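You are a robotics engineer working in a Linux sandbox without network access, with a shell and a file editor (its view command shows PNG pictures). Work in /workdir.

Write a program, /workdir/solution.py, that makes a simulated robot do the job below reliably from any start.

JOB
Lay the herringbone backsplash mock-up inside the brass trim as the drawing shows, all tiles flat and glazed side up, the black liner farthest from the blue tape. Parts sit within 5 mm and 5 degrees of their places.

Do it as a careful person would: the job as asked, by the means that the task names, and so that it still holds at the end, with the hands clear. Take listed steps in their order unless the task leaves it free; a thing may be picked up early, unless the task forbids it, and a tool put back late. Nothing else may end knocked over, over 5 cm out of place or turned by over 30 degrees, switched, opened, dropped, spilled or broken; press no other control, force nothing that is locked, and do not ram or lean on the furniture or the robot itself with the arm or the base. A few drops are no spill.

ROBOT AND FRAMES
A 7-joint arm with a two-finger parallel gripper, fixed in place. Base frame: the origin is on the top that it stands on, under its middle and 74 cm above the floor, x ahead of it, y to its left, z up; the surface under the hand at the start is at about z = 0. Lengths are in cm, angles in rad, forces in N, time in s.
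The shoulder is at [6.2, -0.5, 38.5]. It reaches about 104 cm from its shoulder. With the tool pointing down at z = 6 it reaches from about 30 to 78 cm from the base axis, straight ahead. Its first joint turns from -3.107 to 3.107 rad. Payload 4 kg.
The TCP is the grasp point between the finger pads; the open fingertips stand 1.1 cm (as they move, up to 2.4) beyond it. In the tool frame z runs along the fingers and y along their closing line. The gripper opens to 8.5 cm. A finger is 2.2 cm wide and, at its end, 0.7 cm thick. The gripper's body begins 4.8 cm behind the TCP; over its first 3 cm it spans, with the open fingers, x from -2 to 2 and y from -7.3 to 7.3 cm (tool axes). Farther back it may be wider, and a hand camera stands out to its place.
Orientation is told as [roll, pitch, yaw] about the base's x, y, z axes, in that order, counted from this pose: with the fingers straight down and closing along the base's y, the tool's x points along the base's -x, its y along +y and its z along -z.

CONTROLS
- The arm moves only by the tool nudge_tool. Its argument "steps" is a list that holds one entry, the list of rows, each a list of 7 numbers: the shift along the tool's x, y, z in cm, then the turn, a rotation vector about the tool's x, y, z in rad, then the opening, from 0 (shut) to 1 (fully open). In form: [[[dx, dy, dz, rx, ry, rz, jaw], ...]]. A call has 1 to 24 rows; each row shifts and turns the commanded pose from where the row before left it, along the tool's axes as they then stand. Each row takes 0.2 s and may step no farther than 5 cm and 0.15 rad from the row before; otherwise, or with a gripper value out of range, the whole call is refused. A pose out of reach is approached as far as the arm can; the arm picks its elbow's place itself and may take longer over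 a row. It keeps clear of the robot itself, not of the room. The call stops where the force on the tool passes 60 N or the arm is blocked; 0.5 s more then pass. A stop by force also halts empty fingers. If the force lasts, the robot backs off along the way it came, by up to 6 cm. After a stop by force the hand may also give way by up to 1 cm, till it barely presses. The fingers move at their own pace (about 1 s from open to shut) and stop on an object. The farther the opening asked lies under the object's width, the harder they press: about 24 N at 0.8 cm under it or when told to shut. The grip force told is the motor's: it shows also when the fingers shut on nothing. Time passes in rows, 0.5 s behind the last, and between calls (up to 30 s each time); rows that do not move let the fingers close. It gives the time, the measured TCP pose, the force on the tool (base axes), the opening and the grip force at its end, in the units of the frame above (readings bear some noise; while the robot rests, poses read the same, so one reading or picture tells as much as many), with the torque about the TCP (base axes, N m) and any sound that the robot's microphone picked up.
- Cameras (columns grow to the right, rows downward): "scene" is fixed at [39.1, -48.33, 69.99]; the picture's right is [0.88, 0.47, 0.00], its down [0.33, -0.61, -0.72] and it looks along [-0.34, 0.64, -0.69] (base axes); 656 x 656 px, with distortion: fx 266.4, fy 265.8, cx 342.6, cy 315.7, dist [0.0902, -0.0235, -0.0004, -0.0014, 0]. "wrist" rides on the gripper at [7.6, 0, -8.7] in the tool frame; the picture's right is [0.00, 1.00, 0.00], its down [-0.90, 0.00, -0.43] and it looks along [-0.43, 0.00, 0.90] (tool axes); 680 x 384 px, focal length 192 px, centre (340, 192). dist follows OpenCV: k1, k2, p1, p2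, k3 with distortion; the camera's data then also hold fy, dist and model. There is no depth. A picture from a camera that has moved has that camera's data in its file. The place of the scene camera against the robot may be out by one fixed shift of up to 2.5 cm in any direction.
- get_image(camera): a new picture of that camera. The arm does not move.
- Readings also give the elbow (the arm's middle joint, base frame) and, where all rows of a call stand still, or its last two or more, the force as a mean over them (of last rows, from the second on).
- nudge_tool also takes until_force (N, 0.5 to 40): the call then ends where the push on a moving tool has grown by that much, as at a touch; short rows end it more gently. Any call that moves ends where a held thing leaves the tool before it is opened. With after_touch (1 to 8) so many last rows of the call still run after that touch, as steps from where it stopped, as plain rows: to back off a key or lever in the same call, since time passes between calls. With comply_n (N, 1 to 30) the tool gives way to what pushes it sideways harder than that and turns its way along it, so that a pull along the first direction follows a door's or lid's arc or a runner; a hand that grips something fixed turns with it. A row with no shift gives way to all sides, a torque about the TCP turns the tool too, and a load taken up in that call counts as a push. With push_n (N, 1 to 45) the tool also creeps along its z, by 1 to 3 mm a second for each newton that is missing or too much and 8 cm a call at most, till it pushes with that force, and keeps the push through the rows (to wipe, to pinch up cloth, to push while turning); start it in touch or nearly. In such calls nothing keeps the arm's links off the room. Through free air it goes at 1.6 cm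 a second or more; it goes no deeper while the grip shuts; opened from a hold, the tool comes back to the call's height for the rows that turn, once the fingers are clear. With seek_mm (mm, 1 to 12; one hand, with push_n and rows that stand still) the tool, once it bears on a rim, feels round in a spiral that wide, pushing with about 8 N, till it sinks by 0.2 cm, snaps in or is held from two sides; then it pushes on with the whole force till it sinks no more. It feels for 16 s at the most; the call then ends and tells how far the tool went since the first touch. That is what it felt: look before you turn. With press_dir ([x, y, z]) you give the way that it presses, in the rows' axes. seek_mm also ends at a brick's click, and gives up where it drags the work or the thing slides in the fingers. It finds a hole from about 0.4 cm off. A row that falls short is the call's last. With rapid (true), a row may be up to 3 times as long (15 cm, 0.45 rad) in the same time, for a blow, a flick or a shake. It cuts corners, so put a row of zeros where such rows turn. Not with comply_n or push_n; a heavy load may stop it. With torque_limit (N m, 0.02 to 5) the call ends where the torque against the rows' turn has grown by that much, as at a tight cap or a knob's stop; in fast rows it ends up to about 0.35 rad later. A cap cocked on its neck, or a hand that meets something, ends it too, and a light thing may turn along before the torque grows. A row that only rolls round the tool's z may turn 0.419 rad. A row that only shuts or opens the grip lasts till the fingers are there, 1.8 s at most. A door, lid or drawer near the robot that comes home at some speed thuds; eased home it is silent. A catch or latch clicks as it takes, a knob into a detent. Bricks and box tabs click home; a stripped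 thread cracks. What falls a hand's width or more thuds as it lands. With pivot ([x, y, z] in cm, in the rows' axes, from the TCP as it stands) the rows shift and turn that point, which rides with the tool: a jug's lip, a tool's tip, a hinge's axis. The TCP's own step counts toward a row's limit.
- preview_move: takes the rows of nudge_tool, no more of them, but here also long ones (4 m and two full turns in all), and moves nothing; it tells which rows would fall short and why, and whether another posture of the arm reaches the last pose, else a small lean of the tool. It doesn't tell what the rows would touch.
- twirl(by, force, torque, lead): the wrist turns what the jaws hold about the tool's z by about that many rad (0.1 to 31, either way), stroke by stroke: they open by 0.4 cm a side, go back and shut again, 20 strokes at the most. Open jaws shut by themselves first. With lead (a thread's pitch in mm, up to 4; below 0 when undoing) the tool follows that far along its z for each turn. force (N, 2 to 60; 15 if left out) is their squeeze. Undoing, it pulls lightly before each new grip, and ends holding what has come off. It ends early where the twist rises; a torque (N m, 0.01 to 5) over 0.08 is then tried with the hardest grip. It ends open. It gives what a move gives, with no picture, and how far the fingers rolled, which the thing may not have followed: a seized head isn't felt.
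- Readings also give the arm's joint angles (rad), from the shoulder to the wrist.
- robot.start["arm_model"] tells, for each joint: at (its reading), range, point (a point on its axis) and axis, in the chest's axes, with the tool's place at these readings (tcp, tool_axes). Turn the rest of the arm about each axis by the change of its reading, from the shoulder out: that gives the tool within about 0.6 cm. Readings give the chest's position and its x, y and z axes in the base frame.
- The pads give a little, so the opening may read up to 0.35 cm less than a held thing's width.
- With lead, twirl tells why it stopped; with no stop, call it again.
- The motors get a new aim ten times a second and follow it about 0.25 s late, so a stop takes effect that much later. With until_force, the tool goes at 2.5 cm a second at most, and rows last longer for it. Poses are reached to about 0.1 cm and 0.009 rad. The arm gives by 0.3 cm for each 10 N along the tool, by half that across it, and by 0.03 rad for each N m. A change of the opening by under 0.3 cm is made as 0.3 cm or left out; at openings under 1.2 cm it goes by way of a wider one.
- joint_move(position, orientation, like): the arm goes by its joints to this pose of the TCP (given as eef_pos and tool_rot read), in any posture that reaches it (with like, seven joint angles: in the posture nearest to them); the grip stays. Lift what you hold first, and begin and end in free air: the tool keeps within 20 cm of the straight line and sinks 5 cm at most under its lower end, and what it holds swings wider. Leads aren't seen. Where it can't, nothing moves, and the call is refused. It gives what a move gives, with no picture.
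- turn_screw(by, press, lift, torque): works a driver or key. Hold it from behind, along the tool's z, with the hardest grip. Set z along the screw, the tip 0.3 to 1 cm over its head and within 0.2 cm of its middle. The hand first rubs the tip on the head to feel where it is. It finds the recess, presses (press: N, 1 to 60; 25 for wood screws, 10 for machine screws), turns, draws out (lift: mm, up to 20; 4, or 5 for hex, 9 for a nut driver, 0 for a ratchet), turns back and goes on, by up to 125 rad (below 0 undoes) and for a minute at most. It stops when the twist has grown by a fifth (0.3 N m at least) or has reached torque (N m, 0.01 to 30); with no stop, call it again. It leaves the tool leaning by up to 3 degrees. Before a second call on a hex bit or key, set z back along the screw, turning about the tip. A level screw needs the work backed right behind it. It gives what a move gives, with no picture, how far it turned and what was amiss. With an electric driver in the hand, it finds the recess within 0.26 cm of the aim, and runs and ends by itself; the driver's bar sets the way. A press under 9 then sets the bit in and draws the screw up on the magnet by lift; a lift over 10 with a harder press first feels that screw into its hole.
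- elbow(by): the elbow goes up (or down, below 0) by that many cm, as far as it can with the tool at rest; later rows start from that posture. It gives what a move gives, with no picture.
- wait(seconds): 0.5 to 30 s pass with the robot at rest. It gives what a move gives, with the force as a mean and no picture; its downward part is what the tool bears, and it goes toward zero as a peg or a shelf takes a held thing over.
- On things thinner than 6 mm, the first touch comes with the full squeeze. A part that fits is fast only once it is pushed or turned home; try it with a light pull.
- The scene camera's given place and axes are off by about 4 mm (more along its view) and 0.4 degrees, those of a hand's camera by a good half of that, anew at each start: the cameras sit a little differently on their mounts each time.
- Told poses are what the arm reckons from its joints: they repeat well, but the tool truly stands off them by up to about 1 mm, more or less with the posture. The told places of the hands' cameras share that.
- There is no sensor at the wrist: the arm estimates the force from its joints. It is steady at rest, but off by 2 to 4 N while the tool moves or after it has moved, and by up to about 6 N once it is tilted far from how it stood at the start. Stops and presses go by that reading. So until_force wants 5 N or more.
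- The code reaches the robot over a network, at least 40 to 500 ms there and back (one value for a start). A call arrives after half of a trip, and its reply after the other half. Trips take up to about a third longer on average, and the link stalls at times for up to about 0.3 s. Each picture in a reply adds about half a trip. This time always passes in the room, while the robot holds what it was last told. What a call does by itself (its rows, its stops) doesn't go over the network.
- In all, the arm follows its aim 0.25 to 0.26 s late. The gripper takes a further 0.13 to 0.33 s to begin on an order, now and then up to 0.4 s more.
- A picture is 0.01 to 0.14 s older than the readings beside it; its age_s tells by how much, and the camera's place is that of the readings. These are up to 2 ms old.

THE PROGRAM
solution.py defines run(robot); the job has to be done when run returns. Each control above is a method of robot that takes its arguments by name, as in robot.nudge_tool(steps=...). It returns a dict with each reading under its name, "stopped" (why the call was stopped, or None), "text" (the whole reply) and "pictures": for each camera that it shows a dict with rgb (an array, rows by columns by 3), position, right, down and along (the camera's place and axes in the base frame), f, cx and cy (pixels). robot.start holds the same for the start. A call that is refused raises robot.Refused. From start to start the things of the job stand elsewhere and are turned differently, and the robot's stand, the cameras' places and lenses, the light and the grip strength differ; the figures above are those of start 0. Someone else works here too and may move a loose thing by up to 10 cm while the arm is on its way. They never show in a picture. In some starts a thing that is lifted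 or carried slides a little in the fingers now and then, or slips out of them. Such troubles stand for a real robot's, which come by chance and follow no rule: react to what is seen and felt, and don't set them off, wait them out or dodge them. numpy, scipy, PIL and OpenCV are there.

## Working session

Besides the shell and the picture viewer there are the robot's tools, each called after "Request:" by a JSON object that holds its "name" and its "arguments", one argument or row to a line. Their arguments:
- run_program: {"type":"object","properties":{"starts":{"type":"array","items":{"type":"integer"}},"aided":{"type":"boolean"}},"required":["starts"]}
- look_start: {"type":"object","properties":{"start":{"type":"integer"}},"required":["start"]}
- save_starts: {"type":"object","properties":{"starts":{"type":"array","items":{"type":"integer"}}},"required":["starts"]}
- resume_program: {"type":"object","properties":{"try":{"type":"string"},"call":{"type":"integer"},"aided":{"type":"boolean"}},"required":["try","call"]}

Start 0 reads:
t: 0.0
eef_pos: [54.2, 26.48, 26.02]
tool_rot: [0.0, 0.0, 0.0]
force: [0.0, 0.0, 0.0]
wrist_torque: [0.0, 0.0, 0.0]
opening: 8.52
grip_force: 0.0
joint angles: [0.319, 0.721, -0.332, 1.33, 0.239, 1.129, 2.466]
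elbow: [32.4, 8.1, 70.21]
chest position: [-0.01, -0.02, 38.48]
chest axes: [[1.0, 0.0004, 0.0], [-0.0004, 1.0, 0.0], [0.0, 0.0, 1.0]]
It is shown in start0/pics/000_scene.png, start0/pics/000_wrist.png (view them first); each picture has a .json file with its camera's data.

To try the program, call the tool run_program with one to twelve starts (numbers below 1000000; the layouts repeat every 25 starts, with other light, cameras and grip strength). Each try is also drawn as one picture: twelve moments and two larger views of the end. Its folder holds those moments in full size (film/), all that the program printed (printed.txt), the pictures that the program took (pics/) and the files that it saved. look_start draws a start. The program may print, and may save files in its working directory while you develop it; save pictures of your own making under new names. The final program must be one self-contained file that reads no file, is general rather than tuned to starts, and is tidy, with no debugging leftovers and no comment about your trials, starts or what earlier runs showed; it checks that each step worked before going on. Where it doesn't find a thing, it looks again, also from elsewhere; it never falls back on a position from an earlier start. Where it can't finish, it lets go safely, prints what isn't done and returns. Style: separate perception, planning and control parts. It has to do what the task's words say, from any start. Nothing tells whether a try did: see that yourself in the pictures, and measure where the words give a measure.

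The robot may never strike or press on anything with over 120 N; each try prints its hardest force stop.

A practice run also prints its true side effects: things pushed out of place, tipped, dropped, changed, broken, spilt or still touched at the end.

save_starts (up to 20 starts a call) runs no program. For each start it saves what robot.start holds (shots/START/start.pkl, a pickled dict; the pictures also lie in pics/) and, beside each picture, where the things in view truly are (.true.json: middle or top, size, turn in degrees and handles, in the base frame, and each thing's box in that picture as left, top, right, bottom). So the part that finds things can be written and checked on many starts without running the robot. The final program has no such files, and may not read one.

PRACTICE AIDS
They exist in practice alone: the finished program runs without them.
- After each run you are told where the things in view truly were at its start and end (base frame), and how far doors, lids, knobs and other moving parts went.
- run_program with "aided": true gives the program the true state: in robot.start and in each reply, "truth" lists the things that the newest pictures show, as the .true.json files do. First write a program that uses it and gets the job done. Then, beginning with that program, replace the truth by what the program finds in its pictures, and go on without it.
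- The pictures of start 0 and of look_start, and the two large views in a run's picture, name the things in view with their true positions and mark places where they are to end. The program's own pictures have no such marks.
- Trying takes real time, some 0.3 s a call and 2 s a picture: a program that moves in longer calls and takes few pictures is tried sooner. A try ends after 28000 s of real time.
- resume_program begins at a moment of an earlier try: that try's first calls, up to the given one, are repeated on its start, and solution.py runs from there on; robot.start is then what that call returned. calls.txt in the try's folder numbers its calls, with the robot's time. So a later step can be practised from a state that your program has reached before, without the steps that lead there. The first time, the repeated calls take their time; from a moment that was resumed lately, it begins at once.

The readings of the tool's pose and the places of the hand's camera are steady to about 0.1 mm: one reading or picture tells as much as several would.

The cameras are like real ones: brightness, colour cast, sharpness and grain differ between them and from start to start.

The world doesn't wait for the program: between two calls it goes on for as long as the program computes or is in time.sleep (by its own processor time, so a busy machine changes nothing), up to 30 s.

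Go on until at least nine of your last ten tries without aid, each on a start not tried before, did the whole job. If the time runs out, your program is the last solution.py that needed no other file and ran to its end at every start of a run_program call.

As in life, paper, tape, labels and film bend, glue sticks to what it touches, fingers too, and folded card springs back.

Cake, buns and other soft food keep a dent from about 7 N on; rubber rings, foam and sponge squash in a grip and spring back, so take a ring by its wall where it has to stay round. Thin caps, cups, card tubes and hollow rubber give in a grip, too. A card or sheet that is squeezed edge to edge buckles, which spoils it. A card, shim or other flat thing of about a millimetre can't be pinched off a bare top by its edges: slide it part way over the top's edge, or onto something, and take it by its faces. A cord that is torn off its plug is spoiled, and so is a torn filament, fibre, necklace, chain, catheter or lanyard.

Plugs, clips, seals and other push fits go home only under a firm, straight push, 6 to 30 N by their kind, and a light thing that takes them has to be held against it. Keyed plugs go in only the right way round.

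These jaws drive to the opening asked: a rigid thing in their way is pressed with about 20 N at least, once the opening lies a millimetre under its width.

```bash
cd /workdir && ls -laR . | head -50 && cat start0/pics/*.json; nproc; free -g; python3 -V
```

```text
.:
total 16
drwxr-xr-x  4 agent agent 4096 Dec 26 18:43 .
drwxr-xr-x 22 root  root  4096 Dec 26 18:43 ..
drwxr-xr-x  2 agent agent 4096 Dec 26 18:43 pics
drwxr-xr-x  3 agent agent 4096 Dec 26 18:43 start0

./pics:
total 8
drwxr-xr-x 2 agent agent 4096 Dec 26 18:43 .
drwxr-xr-x 4 agent agent 4096 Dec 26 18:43 ..

./start0:
total 12
drwxr-xr-x 3 agent agent 4096 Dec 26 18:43 .
drwxr-xr-x 4 agent agent 4096 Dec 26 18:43 ..
drwxr-xr-x 2 agent agent 4096 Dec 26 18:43 pics

./start0/pics:
total 996
drwxr-xr-x 2 agent agent   4096 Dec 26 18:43 .
drwxr-xr-x 3 agent agent   4096 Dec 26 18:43 ..
-rw-r--r-- 1 agent agent    273 Jan  1  1970 000_scene.json
-rw-r--r-- 1 agent agent 686663 Jan  1  1970 000_scene.png
-rw-r--r-- 1 agent agent    188 Jan  1  1970 000_wrist.json
-rw-r--r-- 1 agent agent 313741 Jan  1  1970 000_wrist.png
{"position": [39.1, -48.33, 69.99], "right": [0.882, 0.4713, 0.0], "down": [0.3261, -0.6102, -0.7221], "along": [-0.3403, 0.6368, -0.6918], "f": 266.4, "cx": 342.6, "cy": 315.7, "fy": 265.8, "dist": [0.0902, -0.0235, -0.0004, -0.0014, 0], "model": "radial", "age_s": 0.028}{"position": [46.69, 26.41, 34.8], "right": [-0.0, 1.0, -0.0002], "down": [0.902, 0.0001, 0.4319], "along": [0.4319, -0.0002, -0.902], "f": 192.0, "cx": 340.0, "cy": 192.0, "age_s": 0.035}2
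               total        used        free      shared  buff/cache   available
Mem:               3           0           3           0           0           3
Swap:              0           0           0
Python 3.13.15
```

View /workdir/start0/pics/000_scene.png

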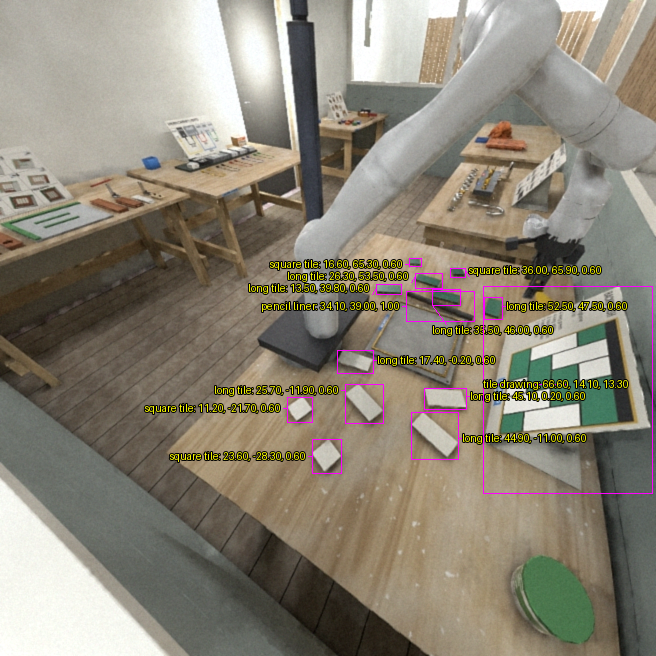

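View /workdir/start0/pics/000_wrist.png

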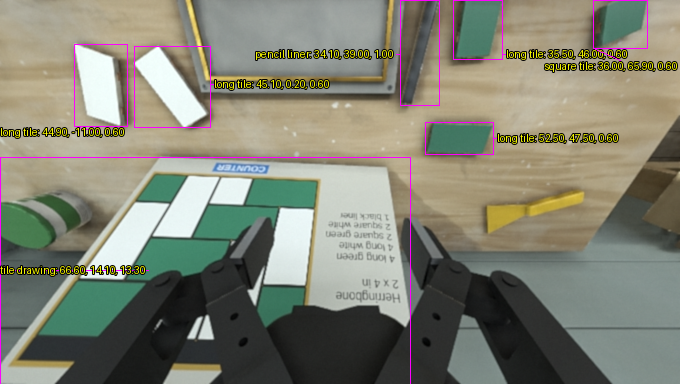

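Request:
{"name": "save_starts", "arguments": {
  "starts": [0,1,2,3,4,5,6,7,8,9,10,11]
}}

```text
shots/0: start.pkl, pics/000_scene.true.json, pics/000_wrist.true.json
shots/1: start.pkl, pics/000_scene.true.json, pics/000_wrist.true.json
shots/2: start.pkl, pics/000_scene.true.json, pics/000_wrist.true.json
shots/3: start.pkl, pics/000_scene.true.json, pics/000_wrist.true.json
shots/4: start.pkl, pics/000_scene.true.json, pics/000_wrist.true.json
shots/5: start.pkl, pics/000_scene.true.json, pics/000_wrist.true.json
shots/6: start.pkl, pics/000_scene.true.json, pics/000_wrist.true.json
shots/7: start.pkl, pics/000_scene.true.json, pics/000_wrist.true.json
shots/8: start.pkl, pics/000_scene.true.json, pics/000_wrist.true.json
shots/9: start.pkl, pics/000_scene.true.json, pics/000_wrist.true.json
shots/10: start.pkl, pics/000_scene.true.json, pics/000_wrist.true.json
shots/11: start.pkl, pics/000_scene.true.json, pics/000_wrist.true.json
```

Request:
{"name": "look_start", "arguments": {
  "start": 1
}}

```text
t: 0.0
eef_pos: [-3.54, 50.37, 32.32]
tool_rot: [0.0, 0.0, 0.0]
force: [0.0, 0.0, 0.0]
wrist_torque: [0.0, 0.0, 0.0]
opening: 8.53
grip_force: 0.0
joint angles: [1.716, 0.55, -0.065, 1.386, 0.037, 1.208, 1.356]
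elbow: [3.38, 21.8, 74.41]
chest position: [0.0, -0.02, 38.49]
chest axes: [[1.0, 0.0004, 0.0], [-0.0004, 1.0, 0.0], [0.0, 0.0, 1.0]]
pictures: runs/002_start1/pics/000_scene.png, runs/002_start1/pics/000_wrist.png
```

```bash
cd /workdir && ls -R shots/0 runs; cat shots/0/pics/000_scene.true.json; echo; cat shots/0/pics/000_wrist.true.json; python3 -c "
import pickle
d=pickle.load(open('shots/0/start.pkl','rb'))
for k,v in d.items():
    if k=='pictures':
        for c,p in v.items(): print(c,{a:(b if a!='rgb' else b.shape) for a,b in p.items()})
    else: print(k,repr(v))
"; pip list 2>/dev/null
```

```text
runs:
002_start1

runs/002_start1:
pics

runs/002_start1/pics:
000_scene.json
000_scene.png
000_wrist.json
000_wrist.png

shots/0:
pics
start.pkl

shots/0/pics:
000_scene.json
000_scene.png
000_scene.true.json
000_wrist.json
000_wrist.png
000_wrist.true.json
{"time_s": 0.0, "things": [{"name": "long tile", "centre": [13.5, 39.8, 0.6], "size": [10.3, 5.1, 1.2], "yaw": 23.0, "tilt": 0, "foot_top_z": [0.0, 1.2], "box": [376, 284, 401, 294]}, {"name": "long tile", "centre": [26.3, 53.5, 0.6], "size": [10.3, 5.1, 1.2], "yaw": -2.0, "tilt": 0, "foot_top_z": [0.0, 1.2], "box": [415, 273, 442, 288]}, {"name": "long tile", "centre": [35.5, 46.0, 0.6], "size": [10.3, 5.1, 1.2], "yaw": 3.0, "tilt": 0, "foot_top_z": [0.0, 1.2], "box": [432, 289, 460, 305]}, {"name": "long tile", "centre": [52.5, 47.5, 0.6], "size": [10.3, 5.1, 1.2], "yaw": -92.0, "tilt": 0, "foot_top_z": [0.0, 1.2], "box": [484, 297, 502, 319]}, {"name": "long tile", "centre": [17.4, -0.2, 0.6], "size": [10.3, 5.1, 1.2], "yaw": 5.0, "tilt": 0, "foot_top_z": [0.0, 1.2], "box": [337, 350, 373, 373]}, {"name": "long tile", "centre": [25.7, -11.9, 0.6], "size": [10.3, 5.1, 1.2], "yaw": -24.0, "tilt": 0, "foot_top_z":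 [0.0, 1.2], "box": [345, 384, 383, 423]}, {"name": "long tile", "centre": [45.1, 0.2, 0.6], "size": [10.3, 5.1, 1.2], "yaw": -155.0, "tilt": 0, "foot_top_z": [0.0, 1.2], "box": [424, 388, 466, 409]}, {"name": "long tile", "centre": [44.9, -11.0, 0.6], "size": [10.3, 5.1, 1.2], "yaw": -20.0, "tilt": 0, "foot_top_z": [0.0, 1.2], "box": [411, 412, 458, 459]}, {"name": "square tile", "centre": [36.0, 65.9, 0.6], "size": [5.1, 5.1, 1.2], "yaw": 114.0, "tilt": 0, "foot_top_z": [0.0, 1.2], "box": [450, 268, 465, 277]}, {"name": "square tile", "centre": [16.6, 65.3, 0.6], "size": [5.1, 5.1, 1.2], "yaw": 22.0, "tilt": 0, "foot_top_z": [0.0, 1.2], "box": [409, 258, 421, 266]}, {"name": "square tile", "centre": [11.2, -21.7, 0.6], "size": [5.1, 5.1, 1.2], "yaw": 67.0, "tilt": 0, "foot_top_z": [0.0, 1.2], "box": [287, 397, 312, 422]}, {"name": "square tile", "centre": [23.6, -28.3, 0.6], "size": [5.1, 5.1, 1.2], "yaw": 157.0, "tilt": 0, "foot_top_z": [0.0, 1.2], "box": [312, 439, 341, 473]}, {"name": "pencil liner", "centre": [34.1, 39.0, 1.0], "size": [25.9, 1.6, 2.0], "yaw": -7.0, "tilt": 0, "foot_top_z": [0.0, 2.0], "box": [406, 291, 474, 321]}, {"name": "tile drawing", "centre": [66.6, 14.1, 13.3], "size": [42.0, 19.3, 26.5], "yaw": -92.0, "tilt": 0, "foot_top_z": [0.0, 26.5], "box": [483, 286, 652, 493]}]}
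{"time_s": 0.0, "things": [{"name": "long tile", "centre": [13.5, 39.8, 0.6], "size": [10.3, 5.1, 1.2], "yaw": 23.0, "tilt": 0, "foot_top_z": [0.0, 1.2]}, {"name": "long tile", "centre": [26.3, 53.5, 0.6], "size": [10.3, 5.1, 1.2], "yaw": -2.0, "tilt": 0, "foot_top_z": [0.0, 1.2]}, {"name": "long tile", "centre": [35.5, 46.0, 0.6], "size": [10.3, 5.1, 1.2], "yaw": 3.0, "tilt": 0, "foot_top_z": [0.0, 1.2], "box": [453, 0, 502, 59]}, {"name": "long tile", "centre": [52.5, 47.5, 0.6], "size": [10.3, 5.1, 1.2], "yaw": -92.0, "tilt": 0, "foot_top_z": [0.0, 1.2], "box": [425, 122, 493, 154]}, {"name": "long tile", "centre": [17.4, -0.2, 0.6], "size": [10.3, 5.1, 1.2], "yaw": 5.0, "tilt": 0, "foot_top_z": [0.0, 1.2]}, {"name": "long tile", "centre": [25.7, -11.9, 0.6], "size": [10.3, 5.1, 1.2], "yaw": -24.0, "tilt": 0, "foot_top_z": [0.0, 1.2]}, {"name": "long tile", "centre": [45.1, 0.2, 0.6], "size": [10.3, 5.1, 1.2], "yaw": -155.0, "tilt": 0, "foot_top_z": [0.0, 1.2], "box": [134, 46, 210, 127]}, {"name": "long tile", "centre": [44.9, -11.0, 0.6], "size": [10.3, 5.1, 1.2], "yaw": -20.0, "tilt": 0, "foot_top_z": [0.0, 1.2], "box": [74, 44, 127, 126]}, {"name": "square tile", "centre": [36.0, 65.9, 0.6], "size": [5.1, 5.1, 1.2], "yaw": 114.0, "tilt": 0, "foot_top_z": [0.0, 1.2], "box": [593, 0, 647, 48]}, {"name": "square tile", "centre": [16.6, 65.3, 0.6], "size": [5.1, 5.1, 1.2], "yaw": 22.0, "tilt": 0, "foot_top_z": [0.0, 1.2]}, {"name": "square tile", "centre": [11.2, -21.7, 0.6], "size": [5.1, 5.1, 1.2], "yaw": 67.0, "tilt": 0, "foot_top_z": [0.0, 1.2]}, {"name": "square tile", "centre": [23.6, -28.3, 0.6], "size": [5.1, 5.1, 1.2], "yaw": 157.0, "tilt": 0, "foot_top_z": [0.0, 1.2]}, {"name": "pencil liner", "centre": [34.1, 39.0, 1.0], "size": [25.9, 1.6, 2.0], "yaw": -7.0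, "tilt": 0, "foot_top_z": [0.0, 2.0], "box": [400, 0, 439, 105]}, {"name": "tile drawing", "centre": [66.6, 14.1, 13.3], "size": [42.0, 19.3, 26.5], "yaw": -92.0, "tilt": 0, "foot_top_z": [0.0, 26.5], "box": [0, 157, 410, 384]}]}stopped None
text 't: 0.0\neef_pos: [54.2, 26.48, 26.02]\ntool_rot: [0.0, 0.0, 0.0]\nforce: [0.0, 0.0, 0.0]\nwrist_torque: [0.0, 0.0, 0.0]\nopening: 8.52\ngrip_force: 0.0\njoint angles: [0.319, 0.721, -0.332, 1.33, 0.239, 1.129, 2.466]\nelbow: [32.4, 8.1, 70.21]\nchest position: [-0.01, -0.02, 38.48]\nchest axes: [[1.0, 0.0004, 0.0], [-0.0004, 1.0, 0.0], [0.0, 0.0, 1.0]]'
t 0.0
eef_pos [54.2, 26.48, 26.02]
tool_rot [0.0, 0.0, 0.0]
force [0.0, 0.0, 0.0]
wrist_torque [0.0, 0.0, 0.0]
opening 8.52
grip_force 0.0
joint angles [0.319, 0.721, -0.332, 1.33, 0.239, 1.129, 2.466]
elbow [32.4, 8.1, 70.21]
chest position [-0.01, -0.02, 38.48]
chest axes [[1.0, 0.0004, 0.0], [-0.0004, 1.0, 0.0], [0.0, 0.0, 1.0]]
scene {'position': array([ 39.1 , -48.33,  69.99]), 'right': array([0.882 , 0.4713, 0.    ]), 'down': array([ 0.3261, -0.6102, -0.7221]), 'along': array([-0.3403,  0.6368, -0.6918]), 'f': 266.4, 'cx': 342.6, 'cy': 315.7, 'fy': 265.8, 'dist': array([ 0.0902, -0.0235, -0.0004, -0.0014,  0.    ]), 'model': 'radial', 'age_s': 0.028, 'rgb': (656, 656, 3)}
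wrist {'position': array([46.69, 26.41, 34.8 ]), 'right': array([-0.e+00,  1.e+00, -2.e-04]), 'down': array([9.020e-01, 1.000e-04, 4.319e-01]), 'along': array([ 4.319e-01, -2.000e-04, -9.020e-01]), 'f': 192.0, 'cx': 340.0, 'cy': 192.0, 'age_s': 0.035, 'rgb': (384, 680, 3)}
arm_model {'at': [0.31922, 0.72012, -0.33091, 1.33064, 0.23911, 1.12923, 2.46615], 'range': [[-3.05433, 3.05433], [-2.19911, 2.19911], [-3.05433, 3.05433], [0.03491, 2.53073], [-3.05433, 3.05433], [-2.04204, 2.04204], [-3.05433, 3.05433]], 'point': [[6.0, 0.0, -12.83], [6.17, -0.51, 0.0], [19.54, 3.24, 15.82], [32.38, 8.11, 31.77], [46.75, 20.43, 23.01], [54.21, 26.43, 18.48], [54.2, 26.45, 1.74]], 'axis': [[0.0, 0.0, 1.0], [-0.3138, 0.9495, 0.0], [-0.6262, -0.2069, -0.7517], [-0.5287, 0.8213, 0.2143], [-0.7056, -0.5656, 0.427], [-0.6254, 0.7803, 0.0001], [-0.0003, -0.0004, 1.0]], 'slides': [False, False, False, False, False, False, False], 'tcp': [54.21, 26.46, -12.47], 'tool_axes': [[-1.0, -0.0002, -0.0003], [-0.0002, 1.0, 0.0004], [0.0003, 0.0004, -1.0]]}
```

View /workdir/runs/002_start1/pics/000_scene.png

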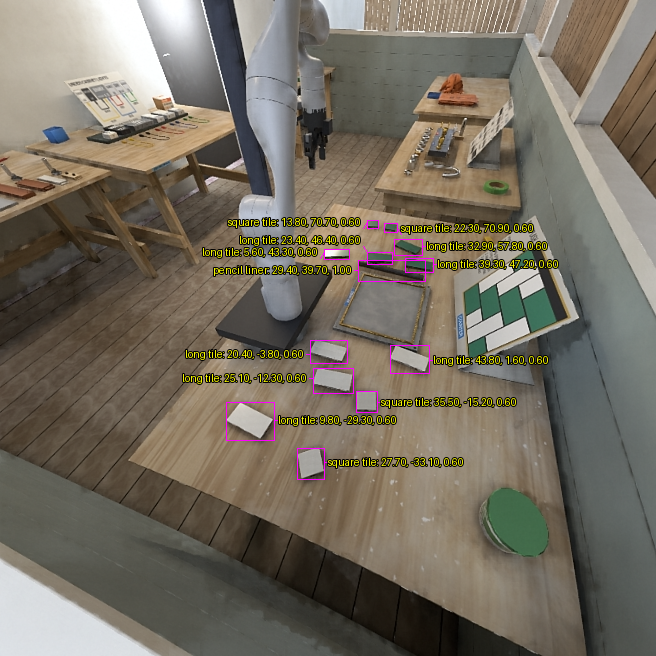

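View /workdir/runs/002_start1/pics/000_wrist.png

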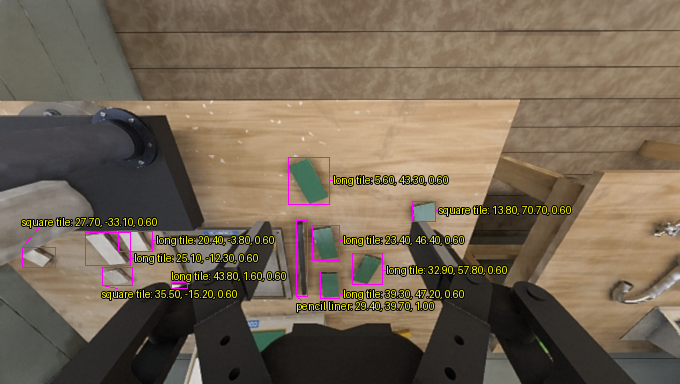

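Request:
{"name": "save_starts", "arguments": {
  "starts": [12,13,14,15,16,17,18,19,20,21,22,23,24]
}}

```text
shots/12: start.pkl, pics/000_scene.true.json, pics/000_wrist.true.json
shots/13: start.pkl, pics/000_scene.true.json, pics/000_wrist.true.json
shots/14: start.pkl, pics/000_scene.true.json, pics/000_wrist.true.json
shots/15: start.pkl, pics/000_scene.true.json, pics/000_wrist.true.json
shots/16: start.pkl, pics/000_scene.true.json, pics/000_wrist.true.json
shots/17: start.pkl, pics/000_scene.true.json, pics/000_wrist.true.json
shots/18: start.pkl, pics/000_scene.true.json, pics/000_wrist.true.json
shots/19: start.pkl, pics/000_scene.true.json, pics/000_wrist.true.json
shots/20: start.pkl, pics/000_scene.true.json, pics/000_wrist.true.json
shots/21: start.pkl, pics/000_scene.true.json, pics/000_wrist.true.json
shots/22: start.pkl, pics/000_scene.true.json, pics/000_wrist.true.json
shots/23: start.pkl, pics/000_scene.true.json, pics/000_wrist.true.json
shots/24: start.pkl, pics/000_scene.true.json, pics/000_wrist.true.json
```

```bash
cd /workdir && mkdir -p dev view && cat > dev/mont.py <<'E'
import pickle,json,numpy as np,cv2
ims=[]
for s in range(25):
    d=pickle.load(open(f'shots/{s}/start.pkl','rb'))
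    im=d['pictures']['scene']['rgb'].copy()
    cv2.putText(im,str(s),(10,40),0,1.3,(255,0,0),3)
    ims.append(im)
    print(s,d['eef_pos'],d['tool_rot'],d['pictures']['scene']['position'],d['pictures']['scene']['f'],d['pictures']['wrist']['f'],d['pictures']['wrist']['rgb'].shape,d['pictures']['scene']['rgb'].shape, d['chest position'], d['joint angles'])
for k in range(0,25,6):
    x=ims[k:k+6]
    while len(x)<6:x.append(x[0]*0)
    cv2.imwrite(f'view/m{k}.png',np.vstack([np.hstack(x[:3]),np.hstack(x[3:])])[:,:,::-1])
E
python3 dev/mont.py
```

```text
0 [54.2, 26.48, 26.02] [0.0, 0.0, 0.0] [ 39.1  -48.33  69.99] 266.4 192.0 (384, 680, 3) (656, 656, 3) [-0.01, -0.02, 38.48] [0.319, 0.721, -0.332, 1.33, 0.239, 1.129, 2.466]
1 [-3.54, 50.37, 32.32] [0.0, 0.0, 0.0] [ 39.43 -48.34  69.86] 275.6 192.0 (384, 680, 3) (656, 656, 3) [0.0, -0.02, 38.49] [1.716, 0.55, -0.065, 1.386, 0.037, 1.208, 1.356]
2 [46.01, -32.27, 28.06] [-0.002, 0.0, 0.0] [  5.69 -49.54  69.32] 258.8 192.0 (384, 680, 3) (656, 656, 3) [0.0, 0.01, 38.48] [-0.55, 0.592, 0.216, 1.463, -0.134, 1.1, -2.353]
3 [46.09, 27.54, 34.94] [0.002, 0.0, 0.0] [ 22.53 -63.08  70.09] 258.8 192.0 (384, 680, 3) (656, 656, 3) [0.02, 0.01, 38.48] [0.367, 0.497, -0.37, 1.426, 0.182, 1.253, 2.389]
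4 [53.0, 9.27, 31.88] [0.0, 0.0, 0.0] [  5.18 -63.56  69.61] 251.7 192.0 (384, 680, 3) (656, 656, 3) [0.01, 0.01, 38.48] [-0.347, 0.656, -0.93, 1.499, 0.539, 1.26, 2.492]
5 [41.48, 12.57, 26.26] [0.0, -0.002, 0.0] [ 39.01 -48.75  53.71] 255.8 192.0 (384, 680, 3) (656, 656, 3) [-0.01, -0.02, 38.5] [-0.195, 0.443, -0.724, 1.937, 0.374, 0.895, 2.423]
6 [37.12, 26.23, 26.23] [0.0, 0.0, 0.0] [  6.18 -49.24  69.58] 251.7 192.0 (384, 680, 3) (656, 656, 3) [-0.0, -0.01, 38.48] [0.55, 0.414, -0.199, 1.854, 0.103, 0.885, 2.342]
7 [47.73, 25.95, 34.9] [0.0, 0.0, 0.0] [ 39.41 -48.41  53.81] 245.7 192.0 (384, 680, 3) (656, 656, 3) [-0.01, 0.01, 38.47] [0.278, 0.522, -0.45, 1.405, 0.227, 1.267, 2.4]
8 [36.79, 39.93, 29.08] [-0.002, 0.0, 0.002] [ 39.39 -63.42  69.79] 285.7 192.0 (384, 680, 3) (656, 656, 3) [0.01, 0.0, 38.47] [0.796, 0.572, -0.187, 1.471, 0.113, 1.112, 2.14]
9 [16.7, 42.86, 30.37] [0.0, 0.0, 0.0] [ 39.46 -48.35  69.84] 286.3 192.0 (384, 680, 3) (656, 656, 3) [-0.01, -0.01, 38.48] [1.23, 0.421, -0.131, 1.676, 0.061, 1.049, 1.761]
10 [52.61, 13.6, 33.89] [0.001, 0.002, 0.0] [ 39.68 -48.66  69.56] 245.7 192.0 (384, 680, 3) (656, 656, 3) [0.02, 0.0, 38.47] [-0.215, 0.62, -0.853, 1.436, 0.469, 1.299, 2.47]
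11 [53.33, -10.52, 27.43] [0.0, 0.0, 0.0] [ 21.98 -49.17  69.31] 295.7 192.0 (384, 680, 3) (656, 656, 3) [0.0, -0.01, 38.49] [0.253, 0.62, 0.766, 1.597, -0.466, 1.115, -2.512]
12 [46.37, -28.32, 34.27] [0.002, -0.002, -0.002] [  5.6  -63.77  69.57] 270.7 192.0 (384, 680, 3) (656, 656, 3) [0.01, 0.01, 38.47] [-0.407, 0.492, 0.332, 1.433, -0.166, 1.243, -2.388]
13 [49.92, -21.52, 29.5] [0.0, -0.002, 0.0] [  5.9  -48.96  69.57] 263.0 192.0 (384, 680, 3) (656, 656, 3) [-0.0, 0.01, 38.49] [-0.145, 0.548, 0.496, 1.541, -0.279, 1.121, -2.442]
14 [18.04, 51.27, 25.37] [0.0, 0.0, 0.001] [ 38.78 -48.47  70.05] 249.7 192.0 (384, 680, 3) (656, 656, 3) [-0.01, 0.02, 38.48] [1.29, 0.651, -0.08, 1.443, 0.056, 1.049, 1.761]
15 [53.01, -11.94, 28.61] [0.0, 0.0, 0.0] [39.13 48.59 69.76] 250.3 192.0 (384, 680, 3) (656, 656, 3) [-0.01, -0.02, 38.47] [0.223, 0.606, 0.768, 1.578, -0.449, 1.141, -2.496]
16 [54.22, 0.08, 33.66] [0.0, -0.002, 0.0] [ 39.   -63.29  54.08] 263.9 192.0 (384, 680, 3) (656, 656, 3) [-0.0, -0.01, 38.48] [-0.632, 0.77, -1.211, 1.452, 0.721, 1.41, 2.546]
17 [34.29, -32.34, 30.47] [-0.002, 0.0, 0.002] [  4.3  -63.67  53.65] 245.7 192.0 (384, 680, 3) (656, 656, 3) [0.0, 0.0, 38.47] [-0.805, 0.386, 0.068, 1.721, -0.028, 1.035, -2.258]
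18 [48.1, 25.29, 34.93] [0.0, 0.0, 0.0] [  5.15 -63.2   53.9 ] 245.7 192.0 (384, 680, 3) (656, 656, 3) [-0.0, -0.01, 38.46] [0.257, 0.522, -0.461, 1.405, 0.234, 1.269, 2.409]
19 [47.98, 24.36, 34.94] [0.0, 0.0, 0.0] [  5.38 -63.2   69.93] 281.6 192.0 (384, 680, 3) (656, 656, 3) [-0.0, -0.01, 38.48] [0.209, 0.517, -0.508, 1.426, 0.255, 1.265, 2.403]
20 [45.38, -18.9, 34.92] [0.002, 0.0, 0.0] [ 21.83 -49.1   69.34] 273.0 192.0 (384, 680, 3) (656, 656, 3) [0.01, -0.0, 38.48] [0.009, 0.394, 0.654, 1.625, -0.253, 1.21, -2.442]
21 [53.31, -10.4, 24.57] [0.0, 0.0, 0.002] [  5.92 -63.98  69.57] 258.9 192.0 (384, 680, 3) (656, 656, 3) [0.0, -0.01, 38.5] [0.271, 0.672, 0.796, 1.637, -0.534, 1.063, -2.456]
22 [50.29, 5.54, 32.85] [0.0, -0.002, 0.0] [39.57 63.37 53.79] 246.6 192.0 (384, 680, 3) (656, 656, 3) [-0.0, -0.01, 38.48] [-0.548, 0.651, -1.124, 1.595, 0.607, 1.285, 2.466]
23 [54.13, -5.02, 25.23] [0.003, -0.003, 0.0] [39.65 48.46 53.71] 262.8 192.0 (384, 680, 3) (656, 656, 3) [0.02, 0.01, 38.47] [0.394, 0.667, 0.82, 1.634, -0.543, 1.08, -2.56]
24 [26.71, 43.07, 30.9] [0.0, 0.0, 0.0] [ 21.77 -48.49  69.67] 254.6 192.0 (384, 680, 3) (656, 656, 3) [-0.01, -0.01, 38.48] [1.056, 0.489, -0.094, 1.541, 0.049, 1.115, 1.979]
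```

View /workdir/view/m0.png

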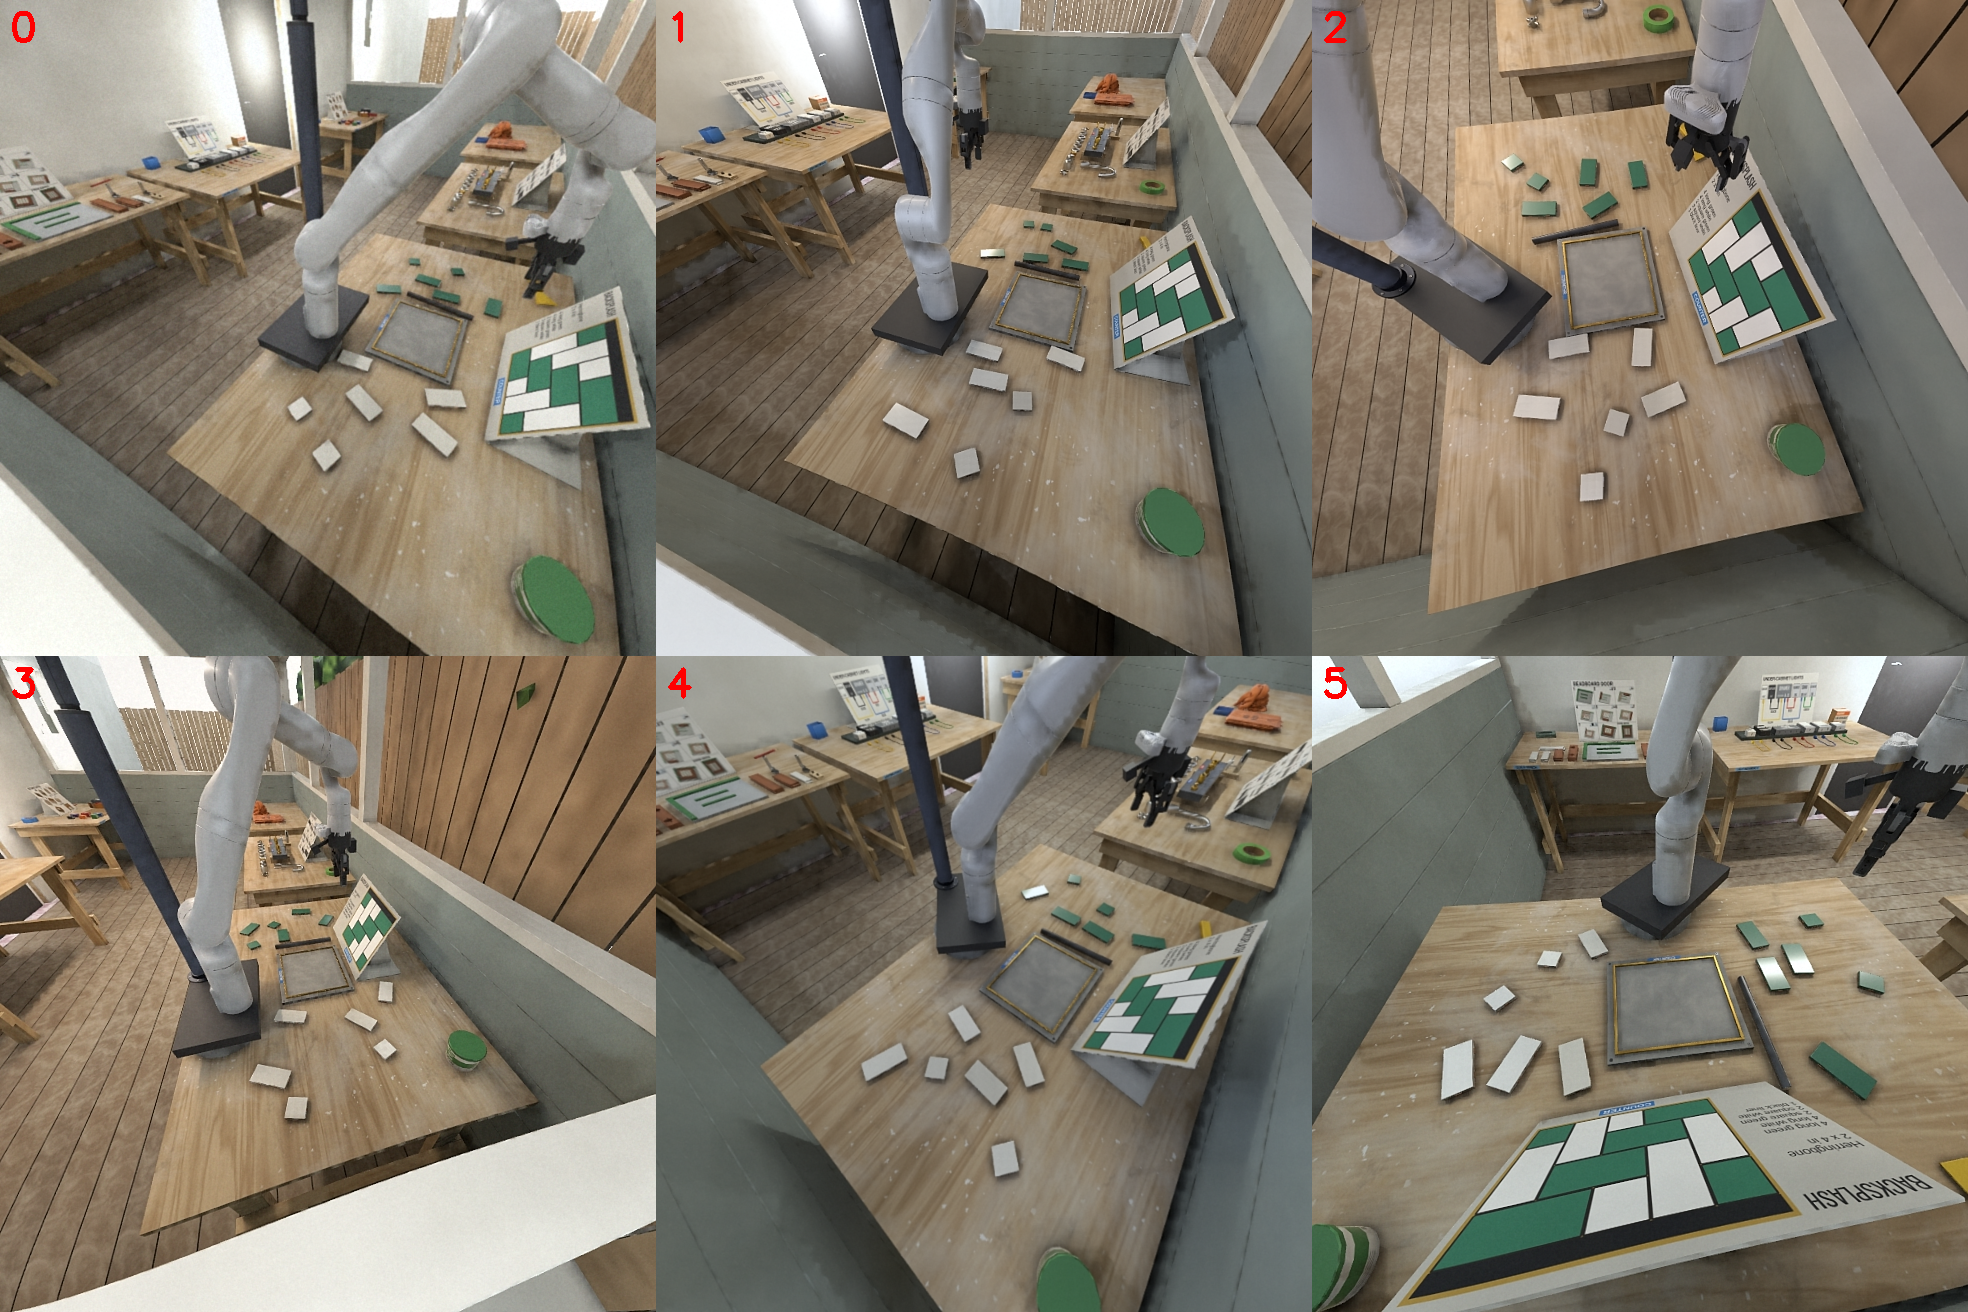

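View /workdir/view/m12.png

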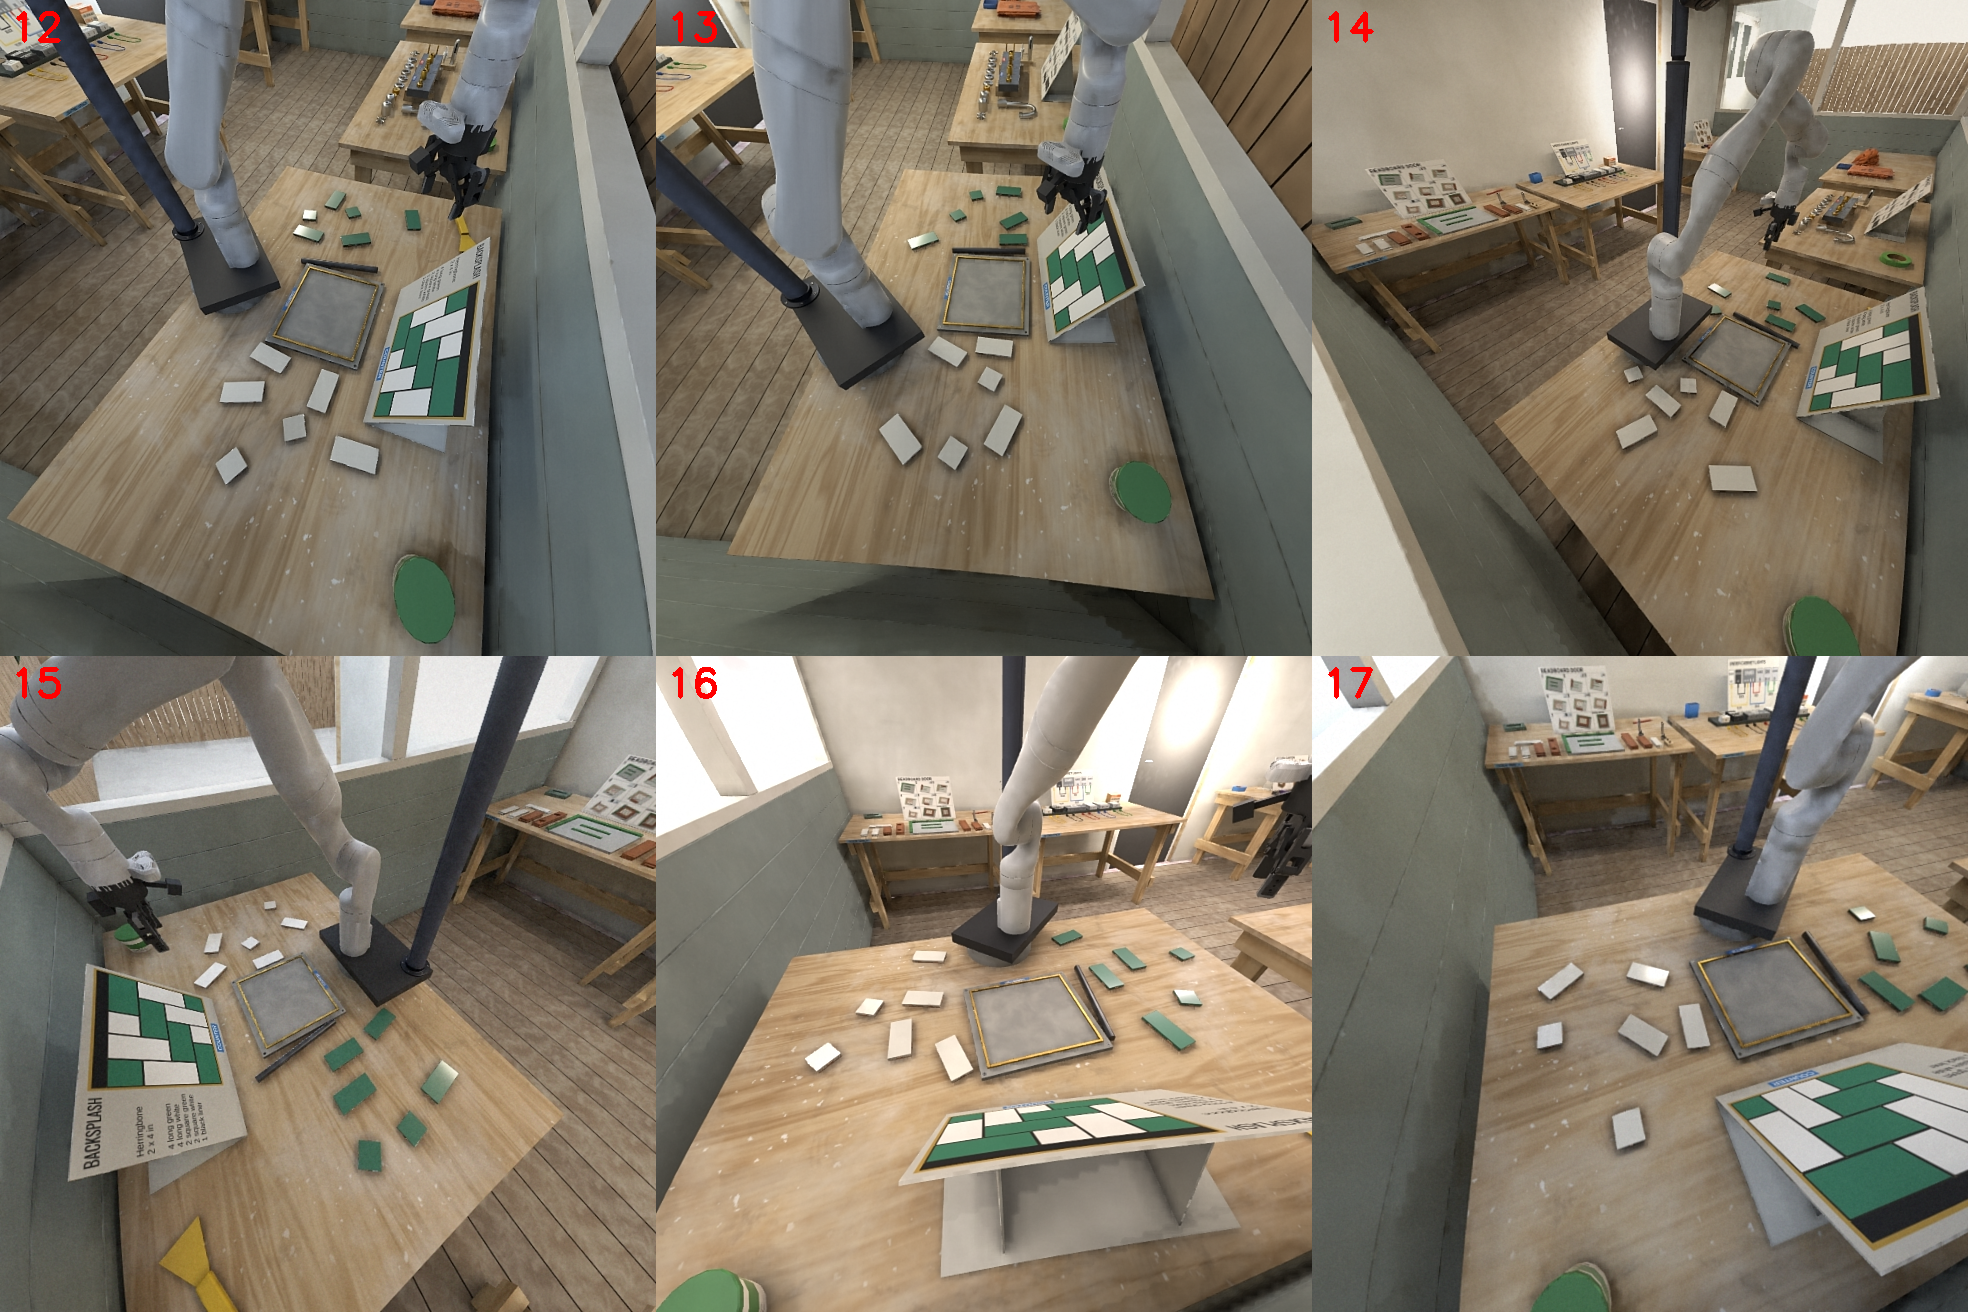

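```bash
cd /workdir && cat > dev/tr.py <<'E'
import json,numpy as np,cv2
ims=[]
for s in range(25):
    T=json.load(open(f'shots/{s}/pics/000_scene.true.json'))['things']
    im=np.full((360,360,3),255,np.uint8)
    f=lambda p:(int(180-p[1]*2),int(250-p[0]*2))
    cv2.circle(im,f((0,0)),4,(0,0,0),-1);cv2.circle(im,f((6,0)),12,(0,0,0),1)
    for r in (30,78): cv2.circle(im,f((0,0)),r*2,(200,200,200),1)
    rs=[]
    for i,t in enumerate(T):
        c=np.array(t['centre'][:2]);a=np.radians(t['yaw']);u=np.array([np.cos(a),np.sin(a)]);v=np.array([-u[1],u[0]])
        P=[c+u*t['size'][0]/2*x+v*t['size'][1]/2*y for x,y in((1,1),(1,-1),(-1,-1),(-1,1))]
        cv2.polylines(im,[np.array([f(p) for p in P])],True,(0,128,0) if i in(0,1,2,3,8,9) else (0,0,200),1)
        if 'drawing' not in t['name']: rs.append(np.hypot(*(c-[6,0])))
    cv2.putText(im,str(s),(10,30),0,1,(255,0,0),2);ims.append(im)
    print(s,len(T),set((t['name'],tuple(t['size']),t['tilt'],t['centre'][2]) for t in T if t['name'] not in('long tile','square tile') or t['tilt'] or t['centre'][2]!=0.6),'r %.1f %.1f'%(min(rs),max(rs)),T[-1]['centre'],T[-1]['yaw'])
cv2.imwrite('view/lay.png',np.vstack([np.hstack(ims[i*5:i*5+5]) for i in range(5)]))
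E
python3 dev/tr.py
```

```text
0 14 {('tile drawing', (42.0, 19.3, 26.5), 0, 13.3), ('pencil liner', (25.9, 1.6, 2.0), 0, 1.0)} r 11.4 72.4 [66.6, 14.1, 13.3] -92.0
1 13 {('pencil liner', (25.9, 1.6, 2.0), 0, 1.0)} r 14.9 72.7 [29.4, 39.7, 1.0] -2.0
2 14 {('tile drawing', (42.0, 19.3, 26.5), 0, 13.3), ('pencil liner', (25.9, 1.6, 2.0), 0, 1.0)} r 22.7 55.4 [42.9, -46.9, 13.3] -130.0
3 14 {('tile drawing', (42.0, 19.3, 26.5), 0, 13.3), ('pencil liner', (25.9, 1.6, 2.0), 0, 1.0)} r 14.9 78.1 [57.5, 30.6, 13.3] -91.0
4 13 {('pencil liner', (25.9, 1.6, 2.0), 0, 1.0)} r 29.3 65.3 [36.4, -10.6, 1.0] -42.0
5 13 {('pencil liner', (25.9, 1.6, 2.0), 0, 1.0)} r 24.0 60.9 [41.7, -15.8, 1.0] -45.0
6 13 {('pencil liner', (25.9, 1.6, 2.0), 0, 1.0)} r 19.6 73.5 [60.1, 1.6, 1.0] -32.0
7 14 {('tile drawing', (42.0, 19.3, 26.5), 0, 13.3), ('pencil liner', (25.9, 1.6, 2.0), 0, 1.0)} r 17.2 64.4 [59.3, 17.2, 13.3] -96.0
8 15 {('filler spreader', (17.8, 7.6, 1.6), 0, 0.8), ('tile drawing', (42.0, 19.3, 26.5), 0, 13.3), ('pencil liner', (25.9, 1.6, 2.0), 0, 1.0)} r 21.2 76.7 [66.7, 46.9, 0.8] -70.0
9 13 {('pencil liner', (25.9, 1.6, 2.0), 0, 1.0)} r 19.9 68.9 [39.7, 29.7, 1.0] -5.0
10 13 {('pencil liner', (25.9, 1.6, 2.0), 0, 1.0)} r 16.9 64.0 [29.9, -11.5, 1.0] -41.0
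11 15 {('filler spreader', (17.8, 7.6, 1.6), 0, 0.8), ('tile drawing', (42.0, 19.3, 26.5), 0, 13.3), ('pencil liner', (25.9, 1.6, 2.0), 0, 1.0)} r 23.9 72.9 [37.5, -48.4, 13.3] -138.0
12 14 {('tile drawing', (42.0, 19.3, 26.5), 0, 13.3), ('pencil liner', (25.9, 1.6, 2.0), 0, 1.0)} r 26.3 61.8 [38.4, -46.9, 13.3] -135.0
13 14 {('tile drawing', (42.0, 19.3, 26.5), 0, 13.3), ('pencil liner', (25.9, 1.6, 2.0), 0, 1.0)} r 19.6 75.3 [59.4, -24.2, 13.3] -131.0
14 13 {('pencil liner', (25.9, 1.6, 2.0), 0, 1.0)} r 15.3 72.3 [30.0, 32.1, 1.0] -6.0
15 14 {('tile drawing', (42.0, 19.3, 26.5), 0, 13.3), ('pencil liner', (25.9, 1.6, 2.0), 0, 1.0)} r 24.6 54.9 [63.1, 8.4, 13.3] -93.0
16 14 {('filler spreader', (17.8, 7.6, 1.6), 0, 0.8), ('pencil liner', (25.9, 1.6, 2.0), 0, 1.0)} r 20.8 75.6 [80.3, -14.0, 0.8] -115.0
17 14 {('tile drawing', (42.0, 19.3, 26.5), 0, 13.3), ('pencil liner', (25.9, 1.6, 2.0), 0, 1.0)} r 24.3 64.2 [34.4, -44.3, 13.3] -137.0
18 13 {('pencil liner', (25.9, 1.6, 2.0), 0, 1.0)} r 21.7 59.0 [30.9, 1.7, 1.0] 134.0
19 13 {('pencil liner', (25.9, 1.6, 2.0), 0, 1.0)} r 22.3 75.9 [44.8, 9.4, 1.0] -38.0
20 14 {('tile drawing', (42.0, 19.3, 26.5), 0, 13.3), ('pencil liner', (25.9, 1.6, 2.0), 0, 1.0)} r 27.7 64.2 [43.9, -42.2, 13.3] -128.0
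21 15 {('filler spreader', (17.8, 7.6, 1.6), 0, 0.8), ('tile drawing', (42.0, 19.3, 26.5), 0, 13.3), ('pencil liner', (25.9, 1.6, 2.0), 0, 1.0)} r 25.0 75.6 [80.3, -14.1, 0.8] -115.0
22 14 {('tile drawing', (42.0, 19.3, 26.5), 0, 13.3), ('pencil liner', (25.9, 1.6, 2.0), 0, 1.0)} r 23.9 62.0 [63.5, 4.7, 13.3] -85.0
23 14 {('tile drawing', (42.0, 19.3, 26.5), 0, 13.3), ('pencil liner', (25.9, 1.6, 2.0), 0, 1.0)} r 22.1 57.4 [64.5, 4.5, 13.3] -94.0
24 13 {('pencil liner', (25.9, 1.6, 2.0), 0, 1.0)} r 14.0 71.8 [16.8, 28.5, 1.0] -167.0
```

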